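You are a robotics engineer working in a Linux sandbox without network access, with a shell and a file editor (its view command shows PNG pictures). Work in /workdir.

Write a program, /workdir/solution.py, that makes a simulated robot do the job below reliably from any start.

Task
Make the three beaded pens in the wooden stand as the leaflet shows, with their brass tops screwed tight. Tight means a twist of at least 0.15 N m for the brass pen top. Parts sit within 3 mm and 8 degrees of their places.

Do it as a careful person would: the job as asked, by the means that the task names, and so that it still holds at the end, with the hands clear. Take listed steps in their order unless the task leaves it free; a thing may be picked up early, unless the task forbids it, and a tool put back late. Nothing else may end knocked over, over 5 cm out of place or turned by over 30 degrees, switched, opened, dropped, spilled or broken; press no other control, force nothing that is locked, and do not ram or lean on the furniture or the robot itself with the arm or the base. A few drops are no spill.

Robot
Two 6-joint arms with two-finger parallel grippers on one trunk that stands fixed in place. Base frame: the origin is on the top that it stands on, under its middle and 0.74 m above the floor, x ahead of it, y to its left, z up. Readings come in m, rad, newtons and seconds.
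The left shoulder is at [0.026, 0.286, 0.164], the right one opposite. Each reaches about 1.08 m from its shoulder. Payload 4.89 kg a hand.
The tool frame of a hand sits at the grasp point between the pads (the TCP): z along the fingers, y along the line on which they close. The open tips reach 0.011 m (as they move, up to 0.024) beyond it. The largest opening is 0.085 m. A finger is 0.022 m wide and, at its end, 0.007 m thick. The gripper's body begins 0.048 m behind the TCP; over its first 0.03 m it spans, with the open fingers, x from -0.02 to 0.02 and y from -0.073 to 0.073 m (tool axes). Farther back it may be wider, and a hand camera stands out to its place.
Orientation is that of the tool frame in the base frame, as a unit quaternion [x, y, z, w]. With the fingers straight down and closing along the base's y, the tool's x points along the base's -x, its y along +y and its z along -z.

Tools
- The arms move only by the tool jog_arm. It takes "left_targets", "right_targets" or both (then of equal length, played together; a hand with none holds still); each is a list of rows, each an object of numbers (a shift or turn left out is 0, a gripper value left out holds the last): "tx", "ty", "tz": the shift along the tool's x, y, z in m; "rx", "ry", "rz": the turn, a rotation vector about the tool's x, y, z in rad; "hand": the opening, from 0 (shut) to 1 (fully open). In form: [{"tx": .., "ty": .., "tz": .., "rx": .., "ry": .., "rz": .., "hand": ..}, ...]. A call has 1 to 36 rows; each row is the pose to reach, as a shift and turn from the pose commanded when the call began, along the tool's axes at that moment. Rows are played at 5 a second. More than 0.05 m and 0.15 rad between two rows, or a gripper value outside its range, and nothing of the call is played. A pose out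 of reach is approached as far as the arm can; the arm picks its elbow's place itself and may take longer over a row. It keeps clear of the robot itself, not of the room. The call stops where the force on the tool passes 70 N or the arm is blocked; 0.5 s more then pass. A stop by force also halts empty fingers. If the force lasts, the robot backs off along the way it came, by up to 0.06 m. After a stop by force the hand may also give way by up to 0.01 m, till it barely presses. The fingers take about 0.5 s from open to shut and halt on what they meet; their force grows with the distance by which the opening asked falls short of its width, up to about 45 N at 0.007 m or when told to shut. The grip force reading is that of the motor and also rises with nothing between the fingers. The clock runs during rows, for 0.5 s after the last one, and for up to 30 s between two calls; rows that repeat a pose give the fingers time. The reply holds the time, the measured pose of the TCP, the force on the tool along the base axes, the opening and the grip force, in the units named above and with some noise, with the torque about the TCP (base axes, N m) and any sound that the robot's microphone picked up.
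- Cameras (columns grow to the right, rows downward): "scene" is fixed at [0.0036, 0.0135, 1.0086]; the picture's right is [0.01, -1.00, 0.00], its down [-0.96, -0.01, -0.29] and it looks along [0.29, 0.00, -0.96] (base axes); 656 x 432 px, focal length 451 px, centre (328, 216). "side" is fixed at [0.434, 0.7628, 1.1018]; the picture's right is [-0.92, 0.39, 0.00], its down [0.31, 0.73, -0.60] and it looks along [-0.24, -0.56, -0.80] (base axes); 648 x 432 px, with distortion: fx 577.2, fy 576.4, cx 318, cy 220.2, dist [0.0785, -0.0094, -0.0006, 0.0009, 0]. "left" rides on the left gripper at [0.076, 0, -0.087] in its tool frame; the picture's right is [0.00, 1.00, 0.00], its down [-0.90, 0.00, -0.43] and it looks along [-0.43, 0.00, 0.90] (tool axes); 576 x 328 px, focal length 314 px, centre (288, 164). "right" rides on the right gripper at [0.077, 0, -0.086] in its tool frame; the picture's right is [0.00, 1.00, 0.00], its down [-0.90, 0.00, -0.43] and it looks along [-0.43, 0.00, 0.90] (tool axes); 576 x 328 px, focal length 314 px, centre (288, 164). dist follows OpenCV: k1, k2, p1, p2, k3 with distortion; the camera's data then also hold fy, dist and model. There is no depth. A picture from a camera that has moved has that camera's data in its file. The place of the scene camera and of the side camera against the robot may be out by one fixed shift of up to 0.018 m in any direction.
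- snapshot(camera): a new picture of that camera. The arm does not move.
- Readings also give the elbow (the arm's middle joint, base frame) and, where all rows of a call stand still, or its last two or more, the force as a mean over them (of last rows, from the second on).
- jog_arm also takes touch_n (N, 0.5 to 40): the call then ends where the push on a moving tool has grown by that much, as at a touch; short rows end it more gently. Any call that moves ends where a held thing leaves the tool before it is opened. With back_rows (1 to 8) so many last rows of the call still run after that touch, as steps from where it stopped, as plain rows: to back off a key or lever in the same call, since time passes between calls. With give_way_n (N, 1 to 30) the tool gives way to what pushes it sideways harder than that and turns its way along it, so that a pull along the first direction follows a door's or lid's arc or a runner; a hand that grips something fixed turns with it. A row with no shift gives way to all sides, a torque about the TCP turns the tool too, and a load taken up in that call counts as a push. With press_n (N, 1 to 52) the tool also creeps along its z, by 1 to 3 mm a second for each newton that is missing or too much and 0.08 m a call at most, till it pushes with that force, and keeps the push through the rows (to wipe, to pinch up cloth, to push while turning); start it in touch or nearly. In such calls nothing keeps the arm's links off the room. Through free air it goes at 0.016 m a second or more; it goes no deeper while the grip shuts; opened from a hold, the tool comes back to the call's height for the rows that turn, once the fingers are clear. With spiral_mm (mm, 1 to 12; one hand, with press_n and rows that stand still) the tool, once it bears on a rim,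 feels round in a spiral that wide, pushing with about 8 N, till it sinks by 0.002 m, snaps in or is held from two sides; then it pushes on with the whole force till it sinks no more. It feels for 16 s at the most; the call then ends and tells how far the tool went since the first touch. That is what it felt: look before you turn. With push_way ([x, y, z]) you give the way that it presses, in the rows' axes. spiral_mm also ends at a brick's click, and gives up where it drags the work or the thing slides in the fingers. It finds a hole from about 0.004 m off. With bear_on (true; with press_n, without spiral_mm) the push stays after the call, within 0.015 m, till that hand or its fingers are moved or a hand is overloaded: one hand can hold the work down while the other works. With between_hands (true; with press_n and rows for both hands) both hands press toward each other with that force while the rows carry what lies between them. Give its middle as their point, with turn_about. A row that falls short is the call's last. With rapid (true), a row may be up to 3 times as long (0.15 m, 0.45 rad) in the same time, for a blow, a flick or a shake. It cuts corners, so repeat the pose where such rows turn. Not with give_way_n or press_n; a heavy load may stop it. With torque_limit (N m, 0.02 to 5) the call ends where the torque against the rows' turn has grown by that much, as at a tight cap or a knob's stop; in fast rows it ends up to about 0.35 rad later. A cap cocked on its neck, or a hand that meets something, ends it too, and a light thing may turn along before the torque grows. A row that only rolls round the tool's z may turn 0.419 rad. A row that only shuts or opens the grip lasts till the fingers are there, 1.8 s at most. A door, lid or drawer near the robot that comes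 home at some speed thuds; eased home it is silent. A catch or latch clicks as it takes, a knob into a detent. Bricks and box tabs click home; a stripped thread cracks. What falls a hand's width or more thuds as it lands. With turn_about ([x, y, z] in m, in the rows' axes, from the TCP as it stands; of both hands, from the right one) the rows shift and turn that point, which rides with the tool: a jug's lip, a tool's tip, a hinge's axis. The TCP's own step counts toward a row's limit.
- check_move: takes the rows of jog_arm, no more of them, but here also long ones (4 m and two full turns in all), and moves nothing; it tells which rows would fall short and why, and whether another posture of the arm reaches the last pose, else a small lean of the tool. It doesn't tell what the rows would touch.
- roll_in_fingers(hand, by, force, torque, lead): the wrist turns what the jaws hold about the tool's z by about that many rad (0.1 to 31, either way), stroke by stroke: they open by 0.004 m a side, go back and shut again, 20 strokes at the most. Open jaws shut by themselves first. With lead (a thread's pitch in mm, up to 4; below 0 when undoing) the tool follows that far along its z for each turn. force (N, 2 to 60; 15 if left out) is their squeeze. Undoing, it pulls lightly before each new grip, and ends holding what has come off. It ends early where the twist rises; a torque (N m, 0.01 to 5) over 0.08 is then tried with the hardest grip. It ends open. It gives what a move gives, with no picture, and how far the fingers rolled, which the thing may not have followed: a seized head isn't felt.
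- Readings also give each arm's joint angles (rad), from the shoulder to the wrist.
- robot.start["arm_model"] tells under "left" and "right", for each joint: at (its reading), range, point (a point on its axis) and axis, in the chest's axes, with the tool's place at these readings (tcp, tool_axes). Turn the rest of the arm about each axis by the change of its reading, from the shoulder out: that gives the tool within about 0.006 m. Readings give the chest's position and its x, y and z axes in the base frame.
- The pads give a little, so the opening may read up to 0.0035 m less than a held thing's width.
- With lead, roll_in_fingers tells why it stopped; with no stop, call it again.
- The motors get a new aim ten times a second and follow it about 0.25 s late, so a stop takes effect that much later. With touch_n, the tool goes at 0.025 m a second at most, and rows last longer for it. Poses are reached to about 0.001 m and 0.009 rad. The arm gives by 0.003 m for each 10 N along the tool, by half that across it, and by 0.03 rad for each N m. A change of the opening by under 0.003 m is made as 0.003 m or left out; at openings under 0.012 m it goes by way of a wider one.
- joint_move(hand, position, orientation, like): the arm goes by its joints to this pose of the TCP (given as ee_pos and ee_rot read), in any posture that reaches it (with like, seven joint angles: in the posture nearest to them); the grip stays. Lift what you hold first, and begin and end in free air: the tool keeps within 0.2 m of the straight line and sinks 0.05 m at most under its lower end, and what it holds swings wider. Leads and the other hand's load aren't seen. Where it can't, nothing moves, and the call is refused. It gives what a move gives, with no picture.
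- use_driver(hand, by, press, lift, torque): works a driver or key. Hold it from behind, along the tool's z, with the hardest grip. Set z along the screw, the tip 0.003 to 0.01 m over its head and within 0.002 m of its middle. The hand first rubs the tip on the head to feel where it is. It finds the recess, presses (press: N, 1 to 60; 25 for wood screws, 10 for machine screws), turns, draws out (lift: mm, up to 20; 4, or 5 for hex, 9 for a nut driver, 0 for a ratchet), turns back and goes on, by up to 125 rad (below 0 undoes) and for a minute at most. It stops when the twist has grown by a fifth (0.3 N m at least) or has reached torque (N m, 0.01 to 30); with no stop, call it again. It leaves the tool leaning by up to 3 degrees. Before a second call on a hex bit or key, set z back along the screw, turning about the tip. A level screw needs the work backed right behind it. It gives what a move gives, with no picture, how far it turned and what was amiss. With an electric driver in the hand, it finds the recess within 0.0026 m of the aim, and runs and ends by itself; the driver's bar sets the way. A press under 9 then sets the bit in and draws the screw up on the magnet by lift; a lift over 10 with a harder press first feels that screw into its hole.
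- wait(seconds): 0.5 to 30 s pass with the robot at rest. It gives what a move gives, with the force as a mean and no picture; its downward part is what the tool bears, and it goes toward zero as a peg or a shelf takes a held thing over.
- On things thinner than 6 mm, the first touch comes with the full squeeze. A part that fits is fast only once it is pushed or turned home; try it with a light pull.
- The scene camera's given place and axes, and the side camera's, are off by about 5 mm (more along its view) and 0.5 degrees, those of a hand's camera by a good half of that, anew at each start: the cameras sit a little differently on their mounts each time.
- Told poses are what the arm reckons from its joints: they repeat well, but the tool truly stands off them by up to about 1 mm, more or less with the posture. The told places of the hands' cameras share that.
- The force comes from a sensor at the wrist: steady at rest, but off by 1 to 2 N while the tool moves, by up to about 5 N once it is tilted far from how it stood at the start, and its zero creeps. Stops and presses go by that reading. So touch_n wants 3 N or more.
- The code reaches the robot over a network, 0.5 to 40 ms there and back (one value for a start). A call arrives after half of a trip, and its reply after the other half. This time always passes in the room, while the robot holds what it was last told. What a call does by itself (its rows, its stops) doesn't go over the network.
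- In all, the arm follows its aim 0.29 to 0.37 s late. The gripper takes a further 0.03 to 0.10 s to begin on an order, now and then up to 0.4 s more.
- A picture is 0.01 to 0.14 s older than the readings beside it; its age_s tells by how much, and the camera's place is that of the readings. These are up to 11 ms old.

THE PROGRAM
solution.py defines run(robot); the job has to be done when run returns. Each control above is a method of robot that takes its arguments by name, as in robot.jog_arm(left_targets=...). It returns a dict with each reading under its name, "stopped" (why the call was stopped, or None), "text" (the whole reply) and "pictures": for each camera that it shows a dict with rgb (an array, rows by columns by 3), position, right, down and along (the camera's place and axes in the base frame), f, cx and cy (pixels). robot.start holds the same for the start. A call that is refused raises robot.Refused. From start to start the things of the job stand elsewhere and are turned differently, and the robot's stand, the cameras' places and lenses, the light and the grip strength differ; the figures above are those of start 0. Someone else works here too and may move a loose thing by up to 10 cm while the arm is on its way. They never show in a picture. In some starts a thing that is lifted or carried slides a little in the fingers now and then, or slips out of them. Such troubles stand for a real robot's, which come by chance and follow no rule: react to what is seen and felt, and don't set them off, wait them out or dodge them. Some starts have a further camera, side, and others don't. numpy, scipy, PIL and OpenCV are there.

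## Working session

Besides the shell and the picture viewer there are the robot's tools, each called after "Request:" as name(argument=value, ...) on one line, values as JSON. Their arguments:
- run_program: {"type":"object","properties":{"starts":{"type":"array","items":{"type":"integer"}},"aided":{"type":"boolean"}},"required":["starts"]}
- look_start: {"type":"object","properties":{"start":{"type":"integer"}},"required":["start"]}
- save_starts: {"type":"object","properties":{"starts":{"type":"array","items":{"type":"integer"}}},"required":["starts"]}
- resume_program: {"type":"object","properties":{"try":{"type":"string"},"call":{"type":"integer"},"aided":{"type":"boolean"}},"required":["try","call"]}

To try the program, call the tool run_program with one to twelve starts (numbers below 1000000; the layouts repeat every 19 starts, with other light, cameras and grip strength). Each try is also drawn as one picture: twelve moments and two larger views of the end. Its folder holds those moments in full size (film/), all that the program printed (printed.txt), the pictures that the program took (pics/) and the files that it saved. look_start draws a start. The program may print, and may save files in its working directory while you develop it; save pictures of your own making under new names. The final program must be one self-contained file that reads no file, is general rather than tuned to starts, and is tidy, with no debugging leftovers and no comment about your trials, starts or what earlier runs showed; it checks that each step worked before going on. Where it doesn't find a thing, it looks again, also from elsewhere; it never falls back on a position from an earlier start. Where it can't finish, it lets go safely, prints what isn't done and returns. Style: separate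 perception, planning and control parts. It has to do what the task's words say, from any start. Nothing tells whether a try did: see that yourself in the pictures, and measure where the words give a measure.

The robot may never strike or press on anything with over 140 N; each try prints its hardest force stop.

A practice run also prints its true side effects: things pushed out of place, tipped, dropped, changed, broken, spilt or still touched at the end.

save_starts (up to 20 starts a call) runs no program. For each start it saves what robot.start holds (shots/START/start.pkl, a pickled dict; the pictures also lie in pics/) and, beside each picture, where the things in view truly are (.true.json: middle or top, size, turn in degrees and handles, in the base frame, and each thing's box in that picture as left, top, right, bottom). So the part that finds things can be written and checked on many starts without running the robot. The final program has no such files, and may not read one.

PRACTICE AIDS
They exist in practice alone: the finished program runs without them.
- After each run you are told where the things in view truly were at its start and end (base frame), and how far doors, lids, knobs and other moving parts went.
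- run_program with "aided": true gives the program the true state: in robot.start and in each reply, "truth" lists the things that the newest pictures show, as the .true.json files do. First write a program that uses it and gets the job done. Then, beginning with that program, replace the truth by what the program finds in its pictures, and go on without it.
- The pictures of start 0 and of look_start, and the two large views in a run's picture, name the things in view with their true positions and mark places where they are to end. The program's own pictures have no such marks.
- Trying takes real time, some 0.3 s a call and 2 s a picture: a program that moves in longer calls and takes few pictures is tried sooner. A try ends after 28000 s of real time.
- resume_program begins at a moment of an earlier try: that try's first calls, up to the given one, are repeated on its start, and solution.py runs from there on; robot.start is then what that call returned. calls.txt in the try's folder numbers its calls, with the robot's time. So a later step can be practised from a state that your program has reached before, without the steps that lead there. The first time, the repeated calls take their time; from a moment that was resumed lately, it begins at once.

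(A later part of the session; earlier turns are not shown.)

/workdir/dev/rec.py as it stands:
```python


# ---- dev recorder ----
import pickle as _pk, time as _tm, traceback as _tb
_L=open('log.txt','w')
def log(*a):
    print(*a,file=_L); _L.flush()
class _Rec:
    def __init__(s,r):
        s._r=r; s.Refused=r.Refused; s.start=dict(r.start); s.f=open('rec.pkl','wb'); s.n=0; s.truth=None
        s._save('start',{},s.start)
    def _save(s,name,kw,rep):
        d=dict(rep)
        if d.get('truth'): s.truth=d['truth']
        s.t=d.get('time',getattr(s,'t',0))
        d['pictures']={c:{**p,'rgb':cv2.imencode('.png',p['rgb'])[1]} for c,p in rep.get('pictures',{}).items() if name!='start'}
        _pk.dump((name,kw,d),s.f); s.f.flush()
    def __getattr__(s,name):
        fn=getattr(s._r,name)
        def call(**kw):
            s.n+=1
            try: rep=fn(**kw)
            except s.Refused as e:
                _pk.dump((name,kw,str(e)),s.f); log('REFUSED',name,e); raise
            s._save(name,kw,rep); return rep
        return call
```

```bash
cd /workdir; ls; wc -l src/*.py; ls dev
```

```text
dev
pics
runs
shots
solution.py
src
start0
tmp
   119 src/a_head.py
   107 src/b_kit.py
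   244 src/c_view.py
    54 src/d_lens.py
   218 src/e_survey.py
   270 src/f_close.py
   188 src/g_scene.py
   155 src/p_arm.py
   154 src/q_path.py
   352 src/q_plan.py
   132 src/r_rig.py
   176 src/s_crew.py
   395 src/t_job.py
  2564 total
C
L
S
base.py
build.sh
data.py
e1.py
e10.py
e11.py
e12.py
e13.py
e14.py
e15.py
e16.py
e17.py
e2.py
e3.py
e4.py
e5.py
e6.py
e7.py
e8.py
e9.py
lib.py
mock.py
mont.py
rec.py
rp.py
spy.py
sub.py
z.py
```

```bash
cd /workdir; cat dev/e17.py; echo ------; cat dev/build.sh
```

```text
def _row(pose,shift,rz=0.,**k):
    t=shift@pose.R; return dict(tx=float(t[0]),ty=float(t[1]),tz=float(t[2]),rz=float(rz),**k)
_ug=upright_grasps
def _try(job,t,variant):
    f,c=job.fitter,job.crew; rig=c.rig; Fitter.PRESS_FORCE=35.
    pegs=np.vstack([b.pose.to_base(b.pegs) for b in c.scene.boards]); peg=pegs[np.linalg.norm((pegs-t.pose.p)[:,:2],axis=1).argmin()]
    off=(t.pose.p-peg)*[1,1,0]; log('VARIANT',variant,t.kind.name,'off',_mm(off),'z %.1f tilt %.0f'%(1000*t.pose.p[2],np.degrees(t.tilt)))
    if length(off)<.0016 or length(off)>.011: return True
    out=unit(off)
    def grasps(thing):
        for d,p in itertools.product((0,.2,-.2,np.pi,np.pi+.2,np.pi-.2),(0,.3,-.3)):
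            R=attitude(bearing(out)+np.pi/2+d,p); o=.028
            z={'D':.022,'E':.0145,'F':.0175}[variant]
            yield Grasp(tool_at(thing.pose.p,R,0,.003,.018).at_height(z-(tip_corners(o if variant=='D' else .018)@R.T)[:,2].min()),o,.04*UP,abs(np.sin(d))+6*abs(p))
    _G['upright_grasps']=_G['righting_grasps']=grasps
    try: hand,grasp=f.approach(t,True)
    finally: _G['upright_grasps']=_ug
    def note(tag,pic=False):
        r=rig.reading; s=''
        if pic: c.look(hand); tr=_truth(t.kind,t.pose.p); s=tr and 'TRUE off %s tilt %s'%(_mm(tr['centre']-peg),tr.get('tilt'))
        log(' ',tag,'hand %s'%_mm([(rig.pose(hand).p-low.p)@out,(rig.pose(hand).p-low.p)[2]]),'F %.1f %.1f'%(np.array(r[hand+'_contact_force'])@out,r[hand+'_contact_force'][2]),'op %.1f'%(1000*rig.opening(hand)),(r['stopped'] or '')[30:90],s)
    start,far=grasp.pose.moved(0.85*grasp.back),0.85*length(grasp.back)
    rig.play(hand,[start,start],grasp.opening)
    rig.feel_along(hand,start,-UP,[(far-0.018,0.005),(far,0.003)])
    low=rig.pose(hand); note('start',True)
    if variant!='D': rig.grip(hand,SHUT)
    path={'D':[(k,0) for k in (5,7.5,10,12.5,15,17.5,20)],'E':[(-k,0) for k in (2,4,6,8)]+[(-1000*length(off),0),(-1000*length(off),12)],'F':[(2.5,0),(5,1),(7.5,3),(10,5),(12.5,7),(15,10)]}[variant]
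    for k,(a,h) in enumerate(path):
        st=rig.play(hand,[low.moved((a*out+h*UP)/1000)]*2); note(k,k%2 or k==len(path)-1)
        if st or rig.opening(hand)<.004: break
    if variant!='D' and rig.feels(hand,t.kind) and length(np.array(rig.reading[hand+'_contact_force']))<2.5: log('  HELD FREE'); return True
    rig.grip(hand,.034); rig.slide(hand,low.moved(.05*UP)); c.back_off(other(hand)); note('end',True)
def run(robot):
    _R[0]=r=_Rec(robot)
    try:
        job=Job(r); c=job.crew; c.rise(); c.survey()
        k=int(robot.start['pictures']['scene']['rgb'].sum())%3
        kind=bead('red','round') if c.scene.stand.p[1]>-.06 else bead('blue','round')
        for variant in ('DEF'*2)[k:k+3]:
            try:
                if _try(job,c.find(kind),variant): break
            except Trouble as e: log('GAVE UP',e); break
    except Exception: log(_tb.format_exc()); print(_tb.format_exc()[-300:])
    log('END calls %d t %.0f'%(r.n,r.t))
------
#!/bin/bash
# dev/build.sh [final]
cd /workdir
if [ "$1" = final ]; then cat src/*.py > solution.py; else cat src/*.py dev/rec.py dev/spy.py $1 > solution.py; fi
python3 -c "import solution" && rm -rf __pycache__ log.txt
```

```bash
cd /workdir; cat src/t_job.py
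```

```text
# =============================================================================
# Control: the steps of the job
# =============================================================================

SHUT = 0.0


class Fitter:
    """Fetches pens, beads and tops, and puts them in their places."""
    BOARD_DRAG, PRESS_FORCE = 0.5, 15.0

    def __init__(self, crew):
        self.crew, self.rig, self.scene = crew, crew.rig, crew.scene

    def hold_board(self, hand, press):
        """Press on a board with shut fingers at the tool pose press; whether there was a way to it."""
        self.crew.park(other(hand))
        above = self.crew.try_going(hand, [press.moved(PRESS_RUN_UP * UP)], onward=-(PRESS_RUN_UP + 0.005) * UP)
        if above is None:
            return False
        self.rig.grip(hand, SHUT)
        stretches = [(PRESS_RUN_UP - 0.004, 0.005), (PRESS_RUN_UP + 0.008, 0.001)]
        if abs(self.rig.feel_along(hand, above, -UP, stretches) - PRESS_RUN_UP) > 0.004:
            raise Trouble("the board was not felt where it should be")
        self.rig.bear_down(hand, self.PRESS_FORCE)
        return True

    def approach(self, thing, stuck):
        """Bring a hand over a thing, ready to take it; returns the hand and its grasp."""
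        ways = reaches(self.rig.arms, self.scene, thing, self.rig.poses(), stuck)
        for _ in range(24):
            if not ways:
                break
            hand, place, grasp = way = ways[0]
            if not stuck:
                self.crew.park(other(hand), place)
            if ((not stuck or self.hold_board(other(hand), place)) and
                    self.crew.try_going(hand, [grasp.pose.moved(grasp.back)], LOOK_OPENING, [thing], -1.04 * grasp.back)):
                return hand, grasp
            self.crew.back_off(other(hand))
            ways = [reach for reach in ways if not reach.resembles(way)]
        raise Trouble(f"no hand can take the {thing.kind.name}")

    def close_on(self, hand, grasp, thing):
        """From above a thing, bring the fingers round it and grip it."""
        shift = shift_of(self.crew.look(hand), thing)
        if shift is None:
            raise Trouble(f"the {thing.kind.name} is no longer where it was")
        thing.pose = thing.pose.moved(shift)
        start, far = grasp.pose.moved(shift + 0.85 * grasp.back), 0.85 * length(grasp.back)
        self.rig.play(hand, [start, start], grasp.opening)
        if self.rig.feel_along(hand, start, -unit(grasp.back), [(far - 0.018, 0.005), (far, 0.003)]) < far - 0.002:
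            raise Trouble(f"the fingers met something on their way to the {thing.kind.name}")
        idle = self.rig.burden(hand) if self.scene.on_peg(thing.pose.p) else None
        self.rig.grip(hand, SHUT)
        if not self.rig.feels(hand, thing.kind):
            raise Trouble(f"the fingers missed the {thing.kind.name}")
        self.rig.held[hand] = as_gripped(self.crew.look(hand), thing)
        return idle

    def unpeg(self, hand, idle, rise):
        """Lift a gripped part off its peg by rise; if the board comes along, put both back and let go.

        idle is what the hand bore before the grip. Returns whether the part came off.
        """
        held, low = self.rig.held[hand], self.rig.pose(hand)
        self.rig.feel_along(hand, low, UP, [(rise, 0.002)], 35.0)
        if self.rig.burden(hand) - idle < self.BOARD_DRAG:
            return True
        self.rig.slide(hand, low, 0.002)
        self.rig.let_go(hand, held.kind.shape.width + 0.008)
        return False

    def take(self, thing, stuck=False):
        """Pick up a thing that has been inspected; returns the hand that holds it."""
        hand, grasp = self.approach(thing, stuck)
        idle = self.close_on(hand, grasp, thing)
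        above = self.rig.pose(hand).moved(grasp.back)
        came = idle is None or self.unpeg(hand, idle, 0.03 if stuck else 0.013)
        self.rig.slide(hand, above, 0.012)
        if came:
            self.scene.forget(lambda loose: loose is thing)
        if stuck:
            self.crew.back_off(other(hand))
        if not came and stuck:
            raise Trouble(f"the {thing.kind.name} does not come off its peg")
        return hand if came else self.take(thing, stuck=True)

    def set_down(self, hand):
        """Put what a hand holds on the open table, so that it is easy to take again."""
        held = self.rig.held[hand]
        opening = held.kind.shape.width + 0.012

        def plan(room):
            spots = free_spots(self.scene, self.rig.pose(hand).p * [1, 0.7, 0])[:120:4]
            choices = (set_down_poses(room, held, spot, foresight) for foresight in (True, False) for spot in spots)
            return next(filter(None, choices), None)

        goals = [pose.moved(0.03 * UP) for pose in self.crew.make_room(hand, plan, opening)]
        above = self.crew.go(hand, goals, onward=-0.032 * UP)
        self.rig.feel_along(hand, above, -UP, [(0.024, 0.005), (0.032, 0.001)], 4.0)
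        pose = self.rig.pose(hand).carry(held.pose)
        self.rig.let_go(hand, opening)
        self.rig.slide(hand, above.moved(0.015 * UP), 0.01)
        self.scene.loose.insert(0, Thing(held.kind, pose))

    def fetch(self, kind):
        """Get a part into a hand, fit to be placed; returns that hand."""
        for _ in range(6):
            thing = self.crew.find(kind)
            hand = self.take(thing)
            if thing.upright or kind.shape is BARREL and points_away(thing.pose.R[:, 2], self.rig.pose(hand).R[:, 2]):
                return hand
            self.set_down(hand)
        raise Trouble(f"the {kind.name} could not be set upright")

    def aim(self, hand, index, mouth, seat):
        """Bring a held part over a socket or rod, looking at both from two sides.

        mouth and seat are the heights of the part's middle where it begins to go in and where it
        ends. Returns the two views and the yaw at which the hand can go down.
        """
        held = self.rig.held[hand]
        hover = mouth + (0.045 if held.kind.shape is BARREL else 0.022)

        def plan(room):
            return placing_yaws(room, held, self.scene.above(index, seat), hover - seat, self.rig.pose(hand))

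        yaws = self.crew.make_room(hand, plan, held.kind.shape.width + 0.008, [index])
        goals = [aligned(held, self.scene.above(index, hover), UP, yaw) for yaw in yaws]
        views = [self.crew.look_at(hand, self.scene.above(index, mouth - held.kind.shape.half), goals[:1])]
        goal = self.crew.go(hand, goals, onward=(seat - hover - 0.003) * UP)
        views.append(self.crew.look(hand))
        fit = study_held(views[-1].without(self.scene.brasswork()), held)
        if fit.support < 0.3:
            raise Trouble(f"the {held.kind.name} does not sit in the fingers as it should")
        held.pose = fit.pose
        for view in views:
            view.hide(held.body(view.hand))
        self.scene.confirm_stand(views)
        return views, yaws[[pose is goal for pose in goals].index(True)]

    def lower(self, hand, mouth, axis, yaw, depth, enough):
        """Lower a held part along axis from where its middle is at mouth, by depth at most; returns by how much.

        Where it meets something before it has gone in by enough, it is lifted and tried a little aside.
        """
        held, run_up = self.rig.held[hand], 0.004
        stretches = [(run_up + min(0.004, depth), 0.0012), (run_up + depth - 0.004, 0.005),
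                     (run_up + depth + 0.0015, 0.0012)]
        for aside in ((0, 0), (1, 0), (-1, 0), (0, 1), (0, -1), (2, 0), (-2, 0)):
            self.rig.slide(hand, aligned(held, mouth + 0.011 * axis, axis, yaw))
            R = self.rig.pose(hand).R
            start = Pose(mouth + run_up * axis + R @ (np.array([*aside, 0]) * 0.0012 - held.pose.p), R)
            self.rig.slide(hand, start)
            went = self.rig.feel_along(hand, start, -axis, stretches, 4.0) - run_up
            if went > enough:
                return went
            self.rig.slide(hand, start)
        raise Trouble(f"the {held.kind.name} would not go in")

    def withdraw(self, hand, index, axis, rise):
        """Let go of a part that has been fitted, and lift the hand off it."""
        self.scene.stacks[index].append(self.rig.held[hand].kind)
        self.rig.let_go(hand, self.rig.opening(hand) + 0.009)
        self.rig.slide(hand, self.rig.pose(hand).moved(rise * axis), 0.015)

    def fit_pen(self, hand, index):
        mouth = SOCKETS[index, 2] - PEN_POINT
        _, yaw = self.aim(hand, index, mouth, SEATED_PEN_HEIGHT)
        depth = mouth - SEATED_PEN_HEIGHT
        self.lower(hand, self.scene.above(index, mouth), UP, yaw, depth, depth - 0.012)
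        self.withdraw(hand, index, UP, 0.085)

    def fit_on_rod(self, hand, index):
        shape, stack = self.rig.held[hand].kind.shape, self.scene.stacks[index]
        depth = TOP_RESTS_BY if shape is TOP else PEN_END - stack_height(stack[1:])
        views, yaw = self.aim(hand, index, ROD_END_HEIGHT + shape.half, ROD_END_HEIGHT + shape.half - depth)
        rod = study_rod(views, self.scene.socket(index), stack)
        if rod is None:
            raise Trouble(f"the {stack[0].name} is not in the stand as it should be")
        axis = rod.R[:, 2]
        went = self.lower(hand, rod.to_base((PEN_END + shape.half) * UP), axis, yaw, depth, min(depth / 2, 0.008))
        self.withdraw(hand, index, axis, went + 0.04)

    def add(self, index):
        """Put the next part of a pen in its place, and see that it is there."""
        stack = self.scene.stacks[index]
        kind, count = RECIPE[index][len(stack)], len(stack)
        hand = next((hand for hand in HANDS if self.rig.held[hand]), None)
        if hand and self.rig.held[hand].kind != kind:
            self.set_down(hand)
            hand = None
        hand = hand or self.fetch(kind)
        (self.fit_pen if kind.shape is BARREL else self.fit_on_rod)(hand, index)
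        if not last_in_place([self.crew.look(hand)], self.scene.socket(index), stack):
            self.crew.recount(index)
        if len(stack) <= count:
            raise Trouble(f"the {kind.name} did not stay in its place")
        self.scene.forget(lambda thing: thing.kind not in self.scene.wanted())


class Tightener:
    """Screws the tops home with one hand while the other keeps the pen from spinning."""
    SNUG_TWIST, SURE_TWIST, FULL_TWIST = 0.08, 0.18, 0.21

    def __init__(self, crew):
        self.crew, self.rig, self.scene = crew, crew.rig, crew.scene

    def hold_barrel(self, index):
        """Grip a pen below its beads; returns the teamwork chosen."""
        kind = RECIPE[index][0]
        for teamwork in teamworks(self.rig.arms, self.scene, index)[:8]:
            hand, hold = teamwork.holder, teamwork.hold
            back = -HOLD_RUN_UP * hold.R[:, 2]
            self.crew.park(other(hand))
            if self.crew.try_going(hand, [hold.moved(back)], HOLD_OPENING, onward=-back):
                break
        else:
            raise Trouble(f"the hands cannot both reach the {kind.name}")
        aside = barrel_aside(self.crew.look(hand), kind, self.scene.above(index, HOLD_HEIGHT))
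        if aside is None:
            raise Trouble(f"the {kind.name} is no longer where it was")
        start, far = hold.moved(0.8 * back + aside), 0.8 * HOLD_RUN_UP
        self.rig.slide(hand, start)
        if self.rig.feel_along(hand, start, hold.R[:, 2], [(far, 0.004)], 8.0) < far - 0.003:
            raise Trouble(f"the fingers met something on their way to the {kind.name}")
        self.rig.grip(hand, SHUT)
        if not self.rig.feels(hand, kind):
            raise Trouble(f"the fingers missed the {kind.name}")
        return teamwork

    def locate_top(self, index, hand):
        """The pose of the top on a pen, with z along the pen."""
        for views in self.crew.stack_views(index, hand):
            if top := study_top(views[-3:], self.scene.socket(index), RECIPE[index]):
                return top
        raise Trouble(f"the top of the {RECIPE[index][0].name} was not seen")

    def straddle(self, hand, top, yaws):
        """Bring the open fingers down on both sides of a top, at the first of the yaws that can be reached."""
        axis = top.R[:, 2]
        goals = [screw_pose(top.p + 0.04 * axis, axis, yaw) for yaw in yaws]
        start = self.crew.go(hand, goals, SCREW_OPENING, onward=-0.045 * axis).moved(-0.01 * axis)
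        self.rig.slide(hand, start)
        if self.rig.feel_along(hand, start, -axis, [(0.03, 0.004)]) < 0.028:
            raise Trouble("the fingers met something on their way to a brass top")
        return start.moved(-0.03 * axis)

    def grip_top(self, hand):
        self.rig.grip(hand, SHUT)
        if not self.rig.feels(hand, BRASS_TOP):
            raise Trouble("the fingers missed a brass top")

    def spin(self, hand, angle):
        """Turn a gripped top quickly, following its thread down; whether it turned lightly all the way."""
        sink = 0.0002 + THREAD_PITCH * angle / (2 * np.pi)
        rows = [{"tz": sink, "rz": float(mark)} for mark in np.linspace(0, angle, int(angle / 0.36) + 2)]
        return not self.rig.jog(hand, rows, torque_limit=self.SNUG_TWIST)

    def wring(self, hand, angle, idle):
        """Turn a gripped top in small steps till it is tight; returns the twist that it bore at rest.

        idle is the wrist's torque with the fingers open.
        """
        twists = [0.0]
        for _ in range(int(angle / 0.06)):
            self.rig.jog(hand, [{"rz": 0.06}] * 3)
            twists.append(float((idle - self.rig.torque(hand)) @ self.rig.pose(hand).R[:, 2]))
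            if twists[-1] > self.FULL_TWIST and twists[-2] > self.SURE_TWIST:
                break
        return max(map(np.mean, zip(twists, twists[1:])))

    def screw(self, hand, start, span):
        """Turn the top between the fingers, in strokes of span from the tool pose start, till it is tight."""
        turned, snug, twists = 0.0, False, []
        while turned < 2.5 * np.pi * (TOP_SEATS_BY - TOP_RESTS_BY) / THREAD_PITCH:
            idle, roll = self.rig.torque(hand), self.rig.roll(hand)
            self.grip_top(hand)
            twist = self.wring(hand, min(span, 0.8), idle) if snug else 0.0
            snug = twist > self.SNUG_TWIST if snug else not self.spin(hand, span)
            angle = abs(self.rig.roll(hand) - roll)
            self.rig.grip(hand, SCREW_OPENING)
            twists.append(twist)
            if twist > self.SURE_TWIST or sum(twist > TIGHT_TWIST for twist in twists) >= 3:
                return
            turned += angle
            start = start.moved(THREAD_PITCH * angle / (2 * np.pi) * start.R[:, 2] * (not twist))
            self.rig.jog(hand, [{"rz": float(mark)} for mark in np.linspace(0, -angle, int(angle / 0.4) + 2)[1:]])
            self.rig.play(hand, [start] * 3)
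        raise Trouble("a brass top does not get tight")

    def tighten(self, index):
        holder, _, (high, low) = self.hold_barrel(index)
        turner = other(holder)
        top = self.locate_top(index, turner)
        start = self.straddle(turner, top, np.arange(high, low + 0.9, -0.26))
        span = (bearing(-start.R[:, 0]) - low) % (2 * np.pi)
        self.screw(turner, start, min(span, high - low))
        self.crew.back_off(turner)
        self.crew.go(turner, parks(self.rig.arms[turner].side))
        self.crew.back_off(holder)

    def straighten(self, index):
        """See that a finished pen stands straight in its socket, with its top screwed down."""
        for _ in range(4):
            hand = self.crew.looker_for(self.scene.above(index, ROD_END_HEIGHT))
            top = self.locate_top(index, hand)
            lean = top.p - self.scene.above(index, top.p[2])
            if length(lean) < 0.002:
                return
            held = Thing(BRASS_TOP, screw_pose(top.p, UP, 0.0).inverse().carry(upright_at(top.p)))
            room = self.crew.room(hand, SCREW_OPENING, [index])
            start = self.straddle(hand, top, placing_yaws(room, held, top.p, 0.04, self.rig.pose(hand)))
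            self.grip_top(hand)
            self.rig.slide(hand, Pose(start.p - lean, leaning(UP, top.R[:, 2]) @ start.R), 0.002)
            self.crew.back_off(hand)
        raise Trouble(f"the {RECIPE[index][0].name} does not stay upright")


class Job:
    """The steps of the leaflet in their order, each tried again after a fresh look where it fails."""
    TRIES = 6

    def __init__(self, robot):
        self.crew = Crew(robot)
        self.fitter, self.tightener = Fitter(self.crew), Tightener(self.crew)
        self.tight, self.straight = set(), set()

    def steps_left(self):
        """What is still to do, as (words, socket, action, the set that records it)."""
        pens = list(enumerate(parts[0].name for parts in RECIPE))
        return ([(f"place the {RECIPE[index][layer].name} of socket {index + 1}", index, self.fitter.add, set())
                 for layer in range(len(RECIPE[0])) for index, _ in pens
                 if len(self.crew.scene.stacks[index]) <= layer]
                + [(f"tighten the top of the {name}", index, self.tightener.tighten, self.tight)
                   for index, name in pens if index not in self.tight]
                + [(f"check that the {name} stands straight", index, self.tightener.straighten, self.straight)
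                   for index, name in pens if index not in self.straight])

    def regroup(self, index, failures):
        """Back off, and look at the table and at the pen in work anew."""
        rig, scene = self.crew.rig, self.crew.scene
        for hand in sorted(HANDS, key=lambda hand: -rig.pose(hand).p[2]):
            self.crew.back_off(hand)
        for hand in HANDS:
            if rig.held[hand] and rig.held[hand].kind.shape is not BARREL and failures % 2 == 0:
                self.fitter.set_down(hand)
        wanted = scene.wanted()
        self.crew.survey(wide=failures > 1)
        if scene.stacks[index] or failures > 1:
            self.crew.recount(index)
        if len(scene.wanted()) > len(wanted):
            self.crew.survey(wide=failures > 1)

    def work(self):
        failures, setback = collections.Counter(), False
        self.crew.rise()
        while steps := self.steps_left():
            words, index, action, done = steps[0]
            try:
                if not self.crew.scene.boards:
                    self.crew.survey(wide=failures[words] > 1)
                elif setback:
                    self.regroup(index, failures[words])
                else:
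                    action(index)
                    done.add(index)
                setback = False
            except Trouble:
                failures[words] += 1
                setback = True
                if failures[words] >= self.TRIES:
                    raise

    def finish(self):
        """Put down what is still held, and take the hands away."""
        for hand in sorted(HANDS, key=lambda hand: -self.crew.rig.pose(hand).p[2]):
            self.crew.back_off(hand)
        for hand in HANDS:
            if self.crew.rig.held[hand]:
                self.fitter.set_down(hand)
        for hand in HANDS:
            self.crew.park(hand)


def run(robot):
    job = Job(robot)
    for part in (job.work, job.finish):
        try:
            part()
        except Trouble as trouble:
            print(f"Gave up: {trouble}.")
    if steps := job.steps_left():
        print("Not done:", "; ".join(words for words, *_ in steps) + ".")
```

```bash
cd /workdir; cat src/r_rig.py src/s_crew.py; cat dev/spy.py
```

```text
# =============================================================================
# Control: the robot's calls
# =============================================================================

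def as_rows(start, poses):
    """Poses as rows of jog_arm: shifts and turns from start, along its axes."""
    rows, last = [], np.zeros(3)
    for pose in poses:
        vector = turn_between(start.R, pose.R)
        if length(vector - last) > np.pi:
            vector = vector * (1 - 2 * np.pi / length(vector))
        last = vector
        values = map(float, [*start.to_local(pose.p), *vector])
        rows.append(dict(zip(("tx", "ty", "tz", "rx", "ry", "rz"), values)))
    return rows


class Rig:
    """The robot, with its latest readings and what each hand holds (posed in the tool frame)."""
    MAX_ROWS = 36
    LEAST_TURN = 0.012  # The wrist does not follow smaller turns, and asking for them only shifts the tool.

    def __init__(self, robot):
        self.robot, self.reading = robot, robot.start
        self.arms = {hand: Arm(hand, robot.start) for hand in HANDS}
        self.held = dict.fromkeys(HANDS)

    def pose(self, hand):
        return Pose(np.array(self.reading[hand + "_ee_pos"], float),
                    Rotation.from_quat(self.reading[hand + "_ee_rot"]).as_matrix())

    def poses(self):
        return {hand: self.pose(hand) for hand in HANDS}

    def opening(self, hand):
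        return self.reading[hand + "_opening"]

    def roll(self, hand):
        return self.reading[hand + "_joint angles"][-1]

    def torque(self, hand):
        return np.array(self.reading[hand + "_torque"])

    def burden(self, hand):
        """What a hand bears, as a mean taken at rest."""
        self.robot.wait(seconds=0.5)
        self.reading = self.robot.wait(seconds=3.0)
        return -self.reading[hand + "_contact_force"][2]

    def state(self, hand):
        return HandState(self.pose(hand), self.opening(hand), load_balls(self.held[hand]))

    def feels(self, hand, kind):
        """Whether the fingers have halted as they would on a part of this kind."""
        return kind.shape.width - 0.004 < self.opening(hand) < 2 * kind.shape.radius + 0.003

    def jog(self, hand, rows, **options):
        """Play rows; returns why the call stopped early, or None."""
        try:
            self.reading = self.robot.jog_arm(**{hand + "_targets": rows}, **options)
        except self.robot.Refused as refusal:
            raise Trouble(f"the {hand} arm refused a move: {refusal}") from refusal
        for holder, held in self.held.items():
            if held and self.opening(holder) < 0.004:
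                self.held[holder] = None
                raise Trouble(f"the {held.kind.name} slipped out of the {holder} hand")
        return self.reading["stopped"]

    def play(self, hand, poses, opening=None, **options):
        """Move through poses, one a row; returns why the move stopped early, or None."""
        calls = -(-len(poses) // self.MAX_ROWS)
        for part in np.array_split(np.arange(len(poses)), calls):
            start, goals = self.pose(hand), [poses[i] for i in part]
            if all(length(turn_between(start.R, goal.R)) < self.LEAST_TURN for goal in goals):
                goals = [Pose(goal.p, start.R) for goal in goals]
            rows = as_rows(start, goals)
            if opening is not None:
                rows[0]["hand"] = min(opening / MAX_OPENING, 1.0)
            stopped = self.jog(hand, rows, **options)
            if stopped:
                return stopped
        return None

    def follow(self, hand, legs, step=0.04, twist=0.13, **options):
        poses = [pose for leg in legs for pose in timed(leg, step, twist)]
        return self.play(hand, poses + poses[-1:], **options)

    def slide(self, hand, goal, step=0.02, **options):
        """Go straight to goal through free air."""
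        if stopped := self.follow(hand, [line(self.pose(hand), goal)], step, **options):
            raise Trouble(f"the {hand} hand was stopped: {stopped}")

    def feel_along(self, hand, start, way, stretches, force=5.0, opening=None):
        """Move from about start along a way, through stretches (to how far, step a row), till a touch.

        Returns how far from start the hand has got.
        """
        marks = [0.0]
        for end, step in stretches:
            if end > marks[-1]:
                marks += list(np.linspace(marks[-1], end, int((end - marks[-1]) / step) + 2)[1:])
        self.play(hand, [start.moved(mark * way) for mark in marks + marks[-1:]], opening, touch_n=force)
        return float((self.pose(hand).p - start.p) @ way)

    def bear_down(self, hand, force):
        """Press down on what a hand touches, till that hand is next moved."""
        way = [float(share) for share in -UP @ self.pose(hand).R]
        self.jog(hand, [{"tz": 0.0}] * 6, press_n=force, push_way=way, bear_on=True)

    def grip(self, hand, opening):
        self.jog(hand, [{"hand": min(opening / MAX_OPENING, 1.0)}])

    def let_go(self, hand, opening):
        self.held[hand] = None
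        self.grip(hand, opening)

    def agrees(self, hand, poses):
        """Whether the robot itself finds that the arm can pass through these poses."""
        picks = np.unique(np.linspace(0, len(poses) - 1, self.MAX_ROWS).astype(int))
        rows = as_rows(self.pose(hand), [poses[i] for i in picks])
        try:
            return "fall short" not in self.robot.check_move(**{hand + "_targets": rows})["text"]
        except self.robot.Refused:
            return False

    def shoot(self, hand):
        """A picture from a hand's camera, with where the hand and the rest of the robot were."""
        own, _ = self.arms[hand].link_balls(self.arms[hand].joints([self.pose(hand)]))
        balls = np.concatenate([own, self.arms[other(hand)].balls(self.state(other(hand)))], 1)[0]
        return Shot(self.robot.snapshot(camera=hand)["pictures"][hand], self.pose(hand), self.opening(hand), balls)


# =============================================================================
# Control: moving among the things, and looking at them
# =============================================================================

class Crew:
    """Both arms with their cameras, and the scene that these keep up to date."""
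    SAFE_HEIGHT, CLOSE_RANGE = 0.36, 0.25

    def __init__(self, robot):
        self.rig, self.scene = Rig(robot), Scene()
        self.lenses, self.rounds = {}, itertools.count()

    def room(self, hand, opening=None, skip=()):
        state = self.rig.state(hand)
        return Room(self.rig.arms, hand, state._replace(opening=opening or state.opening),
                    self.rig.state(other(hand)), obstacles_of(self.scene, skip))

    def try_going(self, hand, goals, opening=None, skip=(), onward=np.zeros(3)):
        """Go by a clear way to the first of the goals that has one, and from which the arm can also
        shift by onward. Returns that goal, or None."""
        narrower = opening if opening and opening < self.rig.opening(hand) - 0.003 else None
        room, start = self.room(hand, narrower, skip), self.rig.pose(hand)
        ways = ((goal, legs) for search, count in ((room.routes, 16), (room.detours, 2))
                for goal in goals[:count] for legs in itertools.islice(search(start, goal), 2))
        for goal, legs in ways:
            if not self.rig.agrees(hand, [pose for leg in legs for pose in leg] + line(goal, goal.moved(onward))):
                continue
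            if stopped := self.rig.follow(hand, legs, opening=narrower):
                raise Trouble(f"the {hand} arm was stopped on its way: {stopped}")
            if opening and opening > self.rig.opening(hand) + 0.003:
                self.rig.grip(hand, opening)
            return goal
        return None

    def go(self, hand, goals, *how, **more):
        goal = self.try_going(hand, goals, *how, **more)
        if goal is None:
            raise NoWay(f"the {hand} arm has no clear way")
        return goal

    def park(self, hand, place=None):
        """Send a hand to a park. The other hand first leaves if it could be shut in or bars the way."""
        side, mate = self.rig.arms[hand].side, other(hand)
        place = place or parks(side)[0]
        opening = None if self.rig.held[hand] else LOOK_OPENING
        if length(self.rig.pose(hand).p - place.p) < 0.01:
            return
        if side * self.rig.pose(mate).p[1] > 0.12:
            self.try_going(mate, parks(-side))
        if not self.try_going(hand, [place], opening):
            self.go(mate, parks(-side))
            self.go(hand, [place], opening)

    def make_room(self, hand, plan, opening, skip=()):
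        """Park the other hand where plan(room) finds options for this one, and return these."""
        mate = self.rig.pose(other(hand))
        choices = rooms(self.rig.arms, hand, HandState(ORIGIN, opening), obstacles_of(self.scene, skip))
        for place, room in sorted(choices[:3], key=lambda choice: length(choice[0].p - mate.p) > 0.01) + choices[3:]:
            if options := plan(room):
                self.park(other(hand), place)
                return options
        raise Trouble(f"the {hand} arm has no room to work")

    def look(self, hand):
        return View(self.rig.shoot(hand), self.lenses[hand], self.CLOSE_RANGE)

    def look_at(self, hand, place, taken=(), skip=()):
        """A close view of a place, from another side than that of the tool poses taken."""
        opening = None if self.rig.held[hand] else LOOK_OPENING
        room = self.room(hand, opening, skip)
        self.go(hand, look_poses(room, place, self.rig.pose(hand), taken), opening, skip)
        return self.look(hand)

    def rise(self):
        """Lift both hands straight up, above all that stands on the table."""
        for hand in HANDS:
            pose = self.rig.pose(hand)
            if pose.p[2] < self.SAFE_HEIGHT - 0.005:
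                self.rig.slide(hand, pose.at_height(self.SAFE_HEIGHT), 0.03)

    def back_off(self, hand):
        """Draw a hand back from whatever it is at; it keeps hold of a loose part."""
        pose, held = self.rig.pose(hand), self.rig.held[hand]
        if pose.p[2] > 0.22 or self.room(hand).gaps([pose])[0] > 0.02:
            return
        if not held and 0.004 < self.rig.opening(hand) < SCREW_OPENING - 0.003:
            self.rig.grip(hand, SCREW_OPENING)
        way = -pose.R[:, 2] if angle_between(pose.R[:, 2], -UP) > 0.8 else UP
        self.rig.follow(hand, [line(pose, pose.moved(0.06 * way))], 0.012)

    def survey(self, wide=False):
        """Look over the work place with both hands, each time from elsewhere; with wide, over the whole table."""
        round_, views = next(self.rounds), []
        for hand in sorted(HANDS, key=lambda hand: -abs(self.rig.pose(hand).p[1])):
            self.park(other(hand))
            held, shots = self.rig.held[hand], []
            opening = None if held else MAX_OPENING
            for station in survey_poses(self.rig.arms[hand].side, round_, wide):
                if (self.room(hand, opening).clearance([station]) > Room.TRAVEL_MARGIN
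                        and self.try_going(hand, [station], opening)):
                    shots.append(self.rig.shoot(hand))
            if hand not in self.lenses:
                self.lenses[hand] = calibrate(shots)
            for shot in shots:
                views.append(View(shot, self.lenses[hand]).without([held.body(shot.hand)] if held else []))
        self.scene.take_in(views)

    def looker_for(self, place, planned=()):
        """Choose a hand that sees a place from many sides, and park the other one out of its way.

        planned lists pairs of a hand and the other one's park that are to be preferred.
        """
        arms, obstacles, counts = self.rig.arms, obstacles_of(self.scene), []
        hands = sorted(HANDS, key=lambda hand: (0.3 * length(self.rig.pose(hand).p - place) - arms[hand].side * place[1]
                                                + bool(self.rig.held[hand])))
        pairs = [*planned, *((hand, park) for hand in hands for park in parks(-arms[hand].side))]
        for hand, park in pairs:
            room = Room(arms, hand, HandState(ORIGIN, LOOK_OPENING), HandState(park, LOOK_OPENING), obstacles)
            counts.append(len(look_poses(room, place, self.rig.pose(hand))))
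            if counts[-1] >= 60:
                break
        hand, park = pairs[np.argmax(counts)]
        self.park(other(hand), park)
        return hand

    def inspect(self, thing):
        """Look at a loose thing from several sides and renew its pose; False if it is not there."""
        ways = reaches(self.rig.arms, self.scene, thing, self.rig.poses())
        hand, views = self.looker_for(thing.pose.p, [way[:2] for way in ways[:1]]), []
        while len(views) < 4:
            views.append(self.look_at(hand, thing.pose.p, [view.hand for view in views]))
            self.scene.mask(views[-1])
            if len(views) == 1:
                self.scene.respot(views[0], thing)
                continue
            fit = study_loose(views, thing)
            if fit.support < 0.3:
                return False
            if fit.support > 0.55 and (thing.kind.shape is not ROUND or mouth_seen(views, ROUND, fit.pose)):
                thing.pose = fit.pose
                self.scene.refine_around(views, thing)
                self.scene.settle(thing)
                return True
        return False

    def find(self, kind):
        """A loose part of a kind, seen from close by."""
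        for thing in [thing for thing in self.scene.loose if thing.kind == kind][:4]:
            with contextlib.suppress(NoWay):
                if self.inspect(thing):
                    return thing
            self.scene.forget(lambda other_thing: other_thing is thing)
        raise Trouble(f"the {kind.name} was not found")

    def stack_views(self, index, hand=None):
        """Ever longer lists of close views of what stands in a socket, from two sides to four."""
        place, views = self.scene.above(index, ROD_END_HEIGHT), []
        hand = hand or self.looker_for(place)
        while len(views) < 4:
            views.append(self.look_at(hand, place, [view.hand for view in views]))
            if len(views) > 1:
                self.scene.confirm_stand(views)
                yield views

    def recount(self, index):
        """See how far the pen in a socket has really got."""
        stack, parts = self.scene.stacks[index], RECIPE[index]
        stack[:] = stack or parts[:1]
        for views in self.stack_views(index):
            counts = range(min(len(stack) + 1, len(parts)), 0, -1)
            count = next((n for n in counts if last_in_place(views, self.scene.socket(index), parts[:n])), 0)
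            if count >= len(stack):
                break
        stack[:] = parts[:count]


# ---- dev spy: logs results of perception and steps ----
def _mm(v): return '['+' '.join('%.1f'%(1000*x) for x in v)+']'
_R=[None]
def _truth(kind,near):
    r=_R[0]
    if not r or not r.truth: return None
    nm='top' if kind.shape is TOP else (('blue' if kind.colour=='navy' else kind.colour)+' beadable' if kind.shape is BARREL else kind.name)
    c=[t for t in r.truth if nm in t['name']]
    if not c: return None
    return min(c,key=lambda t:length(np.array(t['centre'])-near))
def _err(kind,pose,up=0):
    p=pose.to_base(UP*(0.0235 if kind.shape is BARREL else 0))
    t=_truth(kind,p)
    return '' if t is None else ' ERR'+_mm(p-t['centre'])+' ttilt %s'%t.get('tilt')
def _fit(f): return '%s tilt %.1f sup %.2f hits %.0f'%(_mm(f.pose.p),np.degrees(angle_between(f.pose.R[:,2],UP)),f.support,f.hits)
def _spy(owner,name,show):
    fn=owner[name] if isinstance(owner,dict) else getattr(owner,name)
    def w(*a,**k):
        try: r=fn(*a,**k)
        except Trouble as e:
            if not getattr(e,'_l',0): log('  #%d t%.0f %s TROUBLE %s'%(_R[0].n,_R[0].t,name,e)); e._l=1
            raise
        try: s=show(r,*a,**k)
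        except Exception as e: s='spyfail %r'%e
        if s is not None: log('  #%d t%.0f %s %s'%(_R[0].n,_R[0].t,name,s))
        return r
    if isinstance(owner,dict): owner[name]=w
    else: setattr(owner,name,w)
_G=globals()
_spy(_G,'study_part',lambda f,v,k,*a:'%s n%d %s%s'%(k.name,len(v),_fit(f),_err(k,f.pose)))
for _n in ('study_standing_pen','study_lying_pen'): _spy(_G,_n,lambda f,v,k,*a:'%s %s%s'%(k.name,_fit(f),_err(k,f.pose)))
_spy(_G,'as_gripped',lambda h,v,t:_mm(h.pose.p)+' size_err'+_mm(h.size_error)+_err(h.kind,v.hand.carry(h.pose)))
_spy(_G,'shift_of',lambda r,v,t:'None' if r is None else _mm(r)+_err(t.kind,t.pose.moved(r)))
_spy(_G,'study_held',lambda f,v,h:'was %s now %s%s'%(_mm(h.pose.p),_fit(f),_err(h.kind,v.hand.carry(f.pose))))
_spy(_G,'study_last',lambda r,v,so,st,*a:'%s n%d %s%s'%(st[-1].name,len(v),_fit(r[0]),_err(st[-1],r[0].pose)))
_spy(_G,'study_rod',lambda r,v,so,st:'None' if r is None else 'tip '+_mm(r.to_base(PEN_END*UP))+_err(st[0],r))
_spy(_G,'fit_stand',lambda f,v,g:_fit(f)+' d'+_mm(f.pose.p-g.p))
_spy(_G,'barrel_aside',lambda r,*a:'None' if r is None else _mm(r))
_spy(_G,'reaches',lambda r,ar,sc,th,*a:'%s %d'%(th.kind.name,len(r))+(' %s cost %.1f'%(r[0].hand,r[0].grasp.cost) if r else ''))
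_spy(Scene,'take_in',lambda r,s,v:'%d views; '%len(v)+', '.join('%s %s'%(t.kind.name,_mm(t.pose.p[:2])) for t in s.loose))
_spy(Rig,'feel_along',lambda r,s,h,p,w,st,*a:'%s went %.1f of %.1f z %.1f off %s F %s %s'%(h,r*1000,st[-1][0]*1000,1000*s.pose(h).p[2],_mm((s.pose(h).p-p.p-r*w)@p.R[:,:2]),s.reading[h+'_contact_force'],(s.reading['stopped'] or '')[:18]))
_spy(Rig,'agrees',lambda r,*a:None if r else 'NO')
_spy(Fitter,'take',lambda r,s,t,*a,**k:'%s opening %.1f'%(r,1000*s.rig.opening(r)))
_spy(Tightener,'spin',lambda r,s,h,a:None if r else 'stopped (span %.1f) z %.1f'%(a,1000*s.rig.pose(h).p[2]))
_spy(Tightener,'wring',lambda r,s,h,*a:'%.3f'%r)
_spy(Fitter,'add',lambda r,s,i:'DONE %s cpu %.0f'%(s.scene.stacks[i][-1].name,_tm.process_time()))
_spy(Tightener,'tighten',lambda r,s,i:'DONE %d'%i)
_spy(Tightener,'straighten',lambda r,s,i:'DONE %d'%i)
_spy(Tightener,'hold_barrel',lambda r,s,i:'%s span %.1f'%(r.holder,r.yaws[0]-r.yaws[1]))
_spy(Crew,'recount',lambda r,s,i:'%d -> %d'%(i,len(s.scene.stacks[i])))
_spy(Fitter,'set_down',lambda *a:'')
_spy(Job,'regroup',lambda *a:'')
_spy(Crew,'survey',lambda *a:None)
_spy(Rig,'jog',lambda r,s,h,rows,**k:'STOP '+s.reading['text'].split('\n')[-1][:200]+' | '+str(r)[:150] if (r and not k) or 'out of reach' in s.reading['text'] or 'heard' in s.reading['text'] else None)
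_spy(Room,'detours',lambda *a:'')
_run=run
def run(robot):
    _R[0]=_Rec(robot)
    try: _run(_R[0])
    except Exception: log(_tb.format_exc()); print(_tb.format_exc()[-300:])
    log('END calls %d t %.0f'%(_R[0].n,_R[0].t))
_spy(Rig,'burden',lambda r,s,h:'%s %.2f %s'%(h,r,s.reading[h+'_contact_force']))
_spy(Rig,'bear_down',lambda r,s,h,f:'%s F %s z %.1f %s'%(h,s.reading[h+'_contact_force'],1000*s.pose(h).p[2],s.reading['stopped']))
_spy(Fitter,'unpeg',lambda r,*a:None if r else 'STUCK')
```

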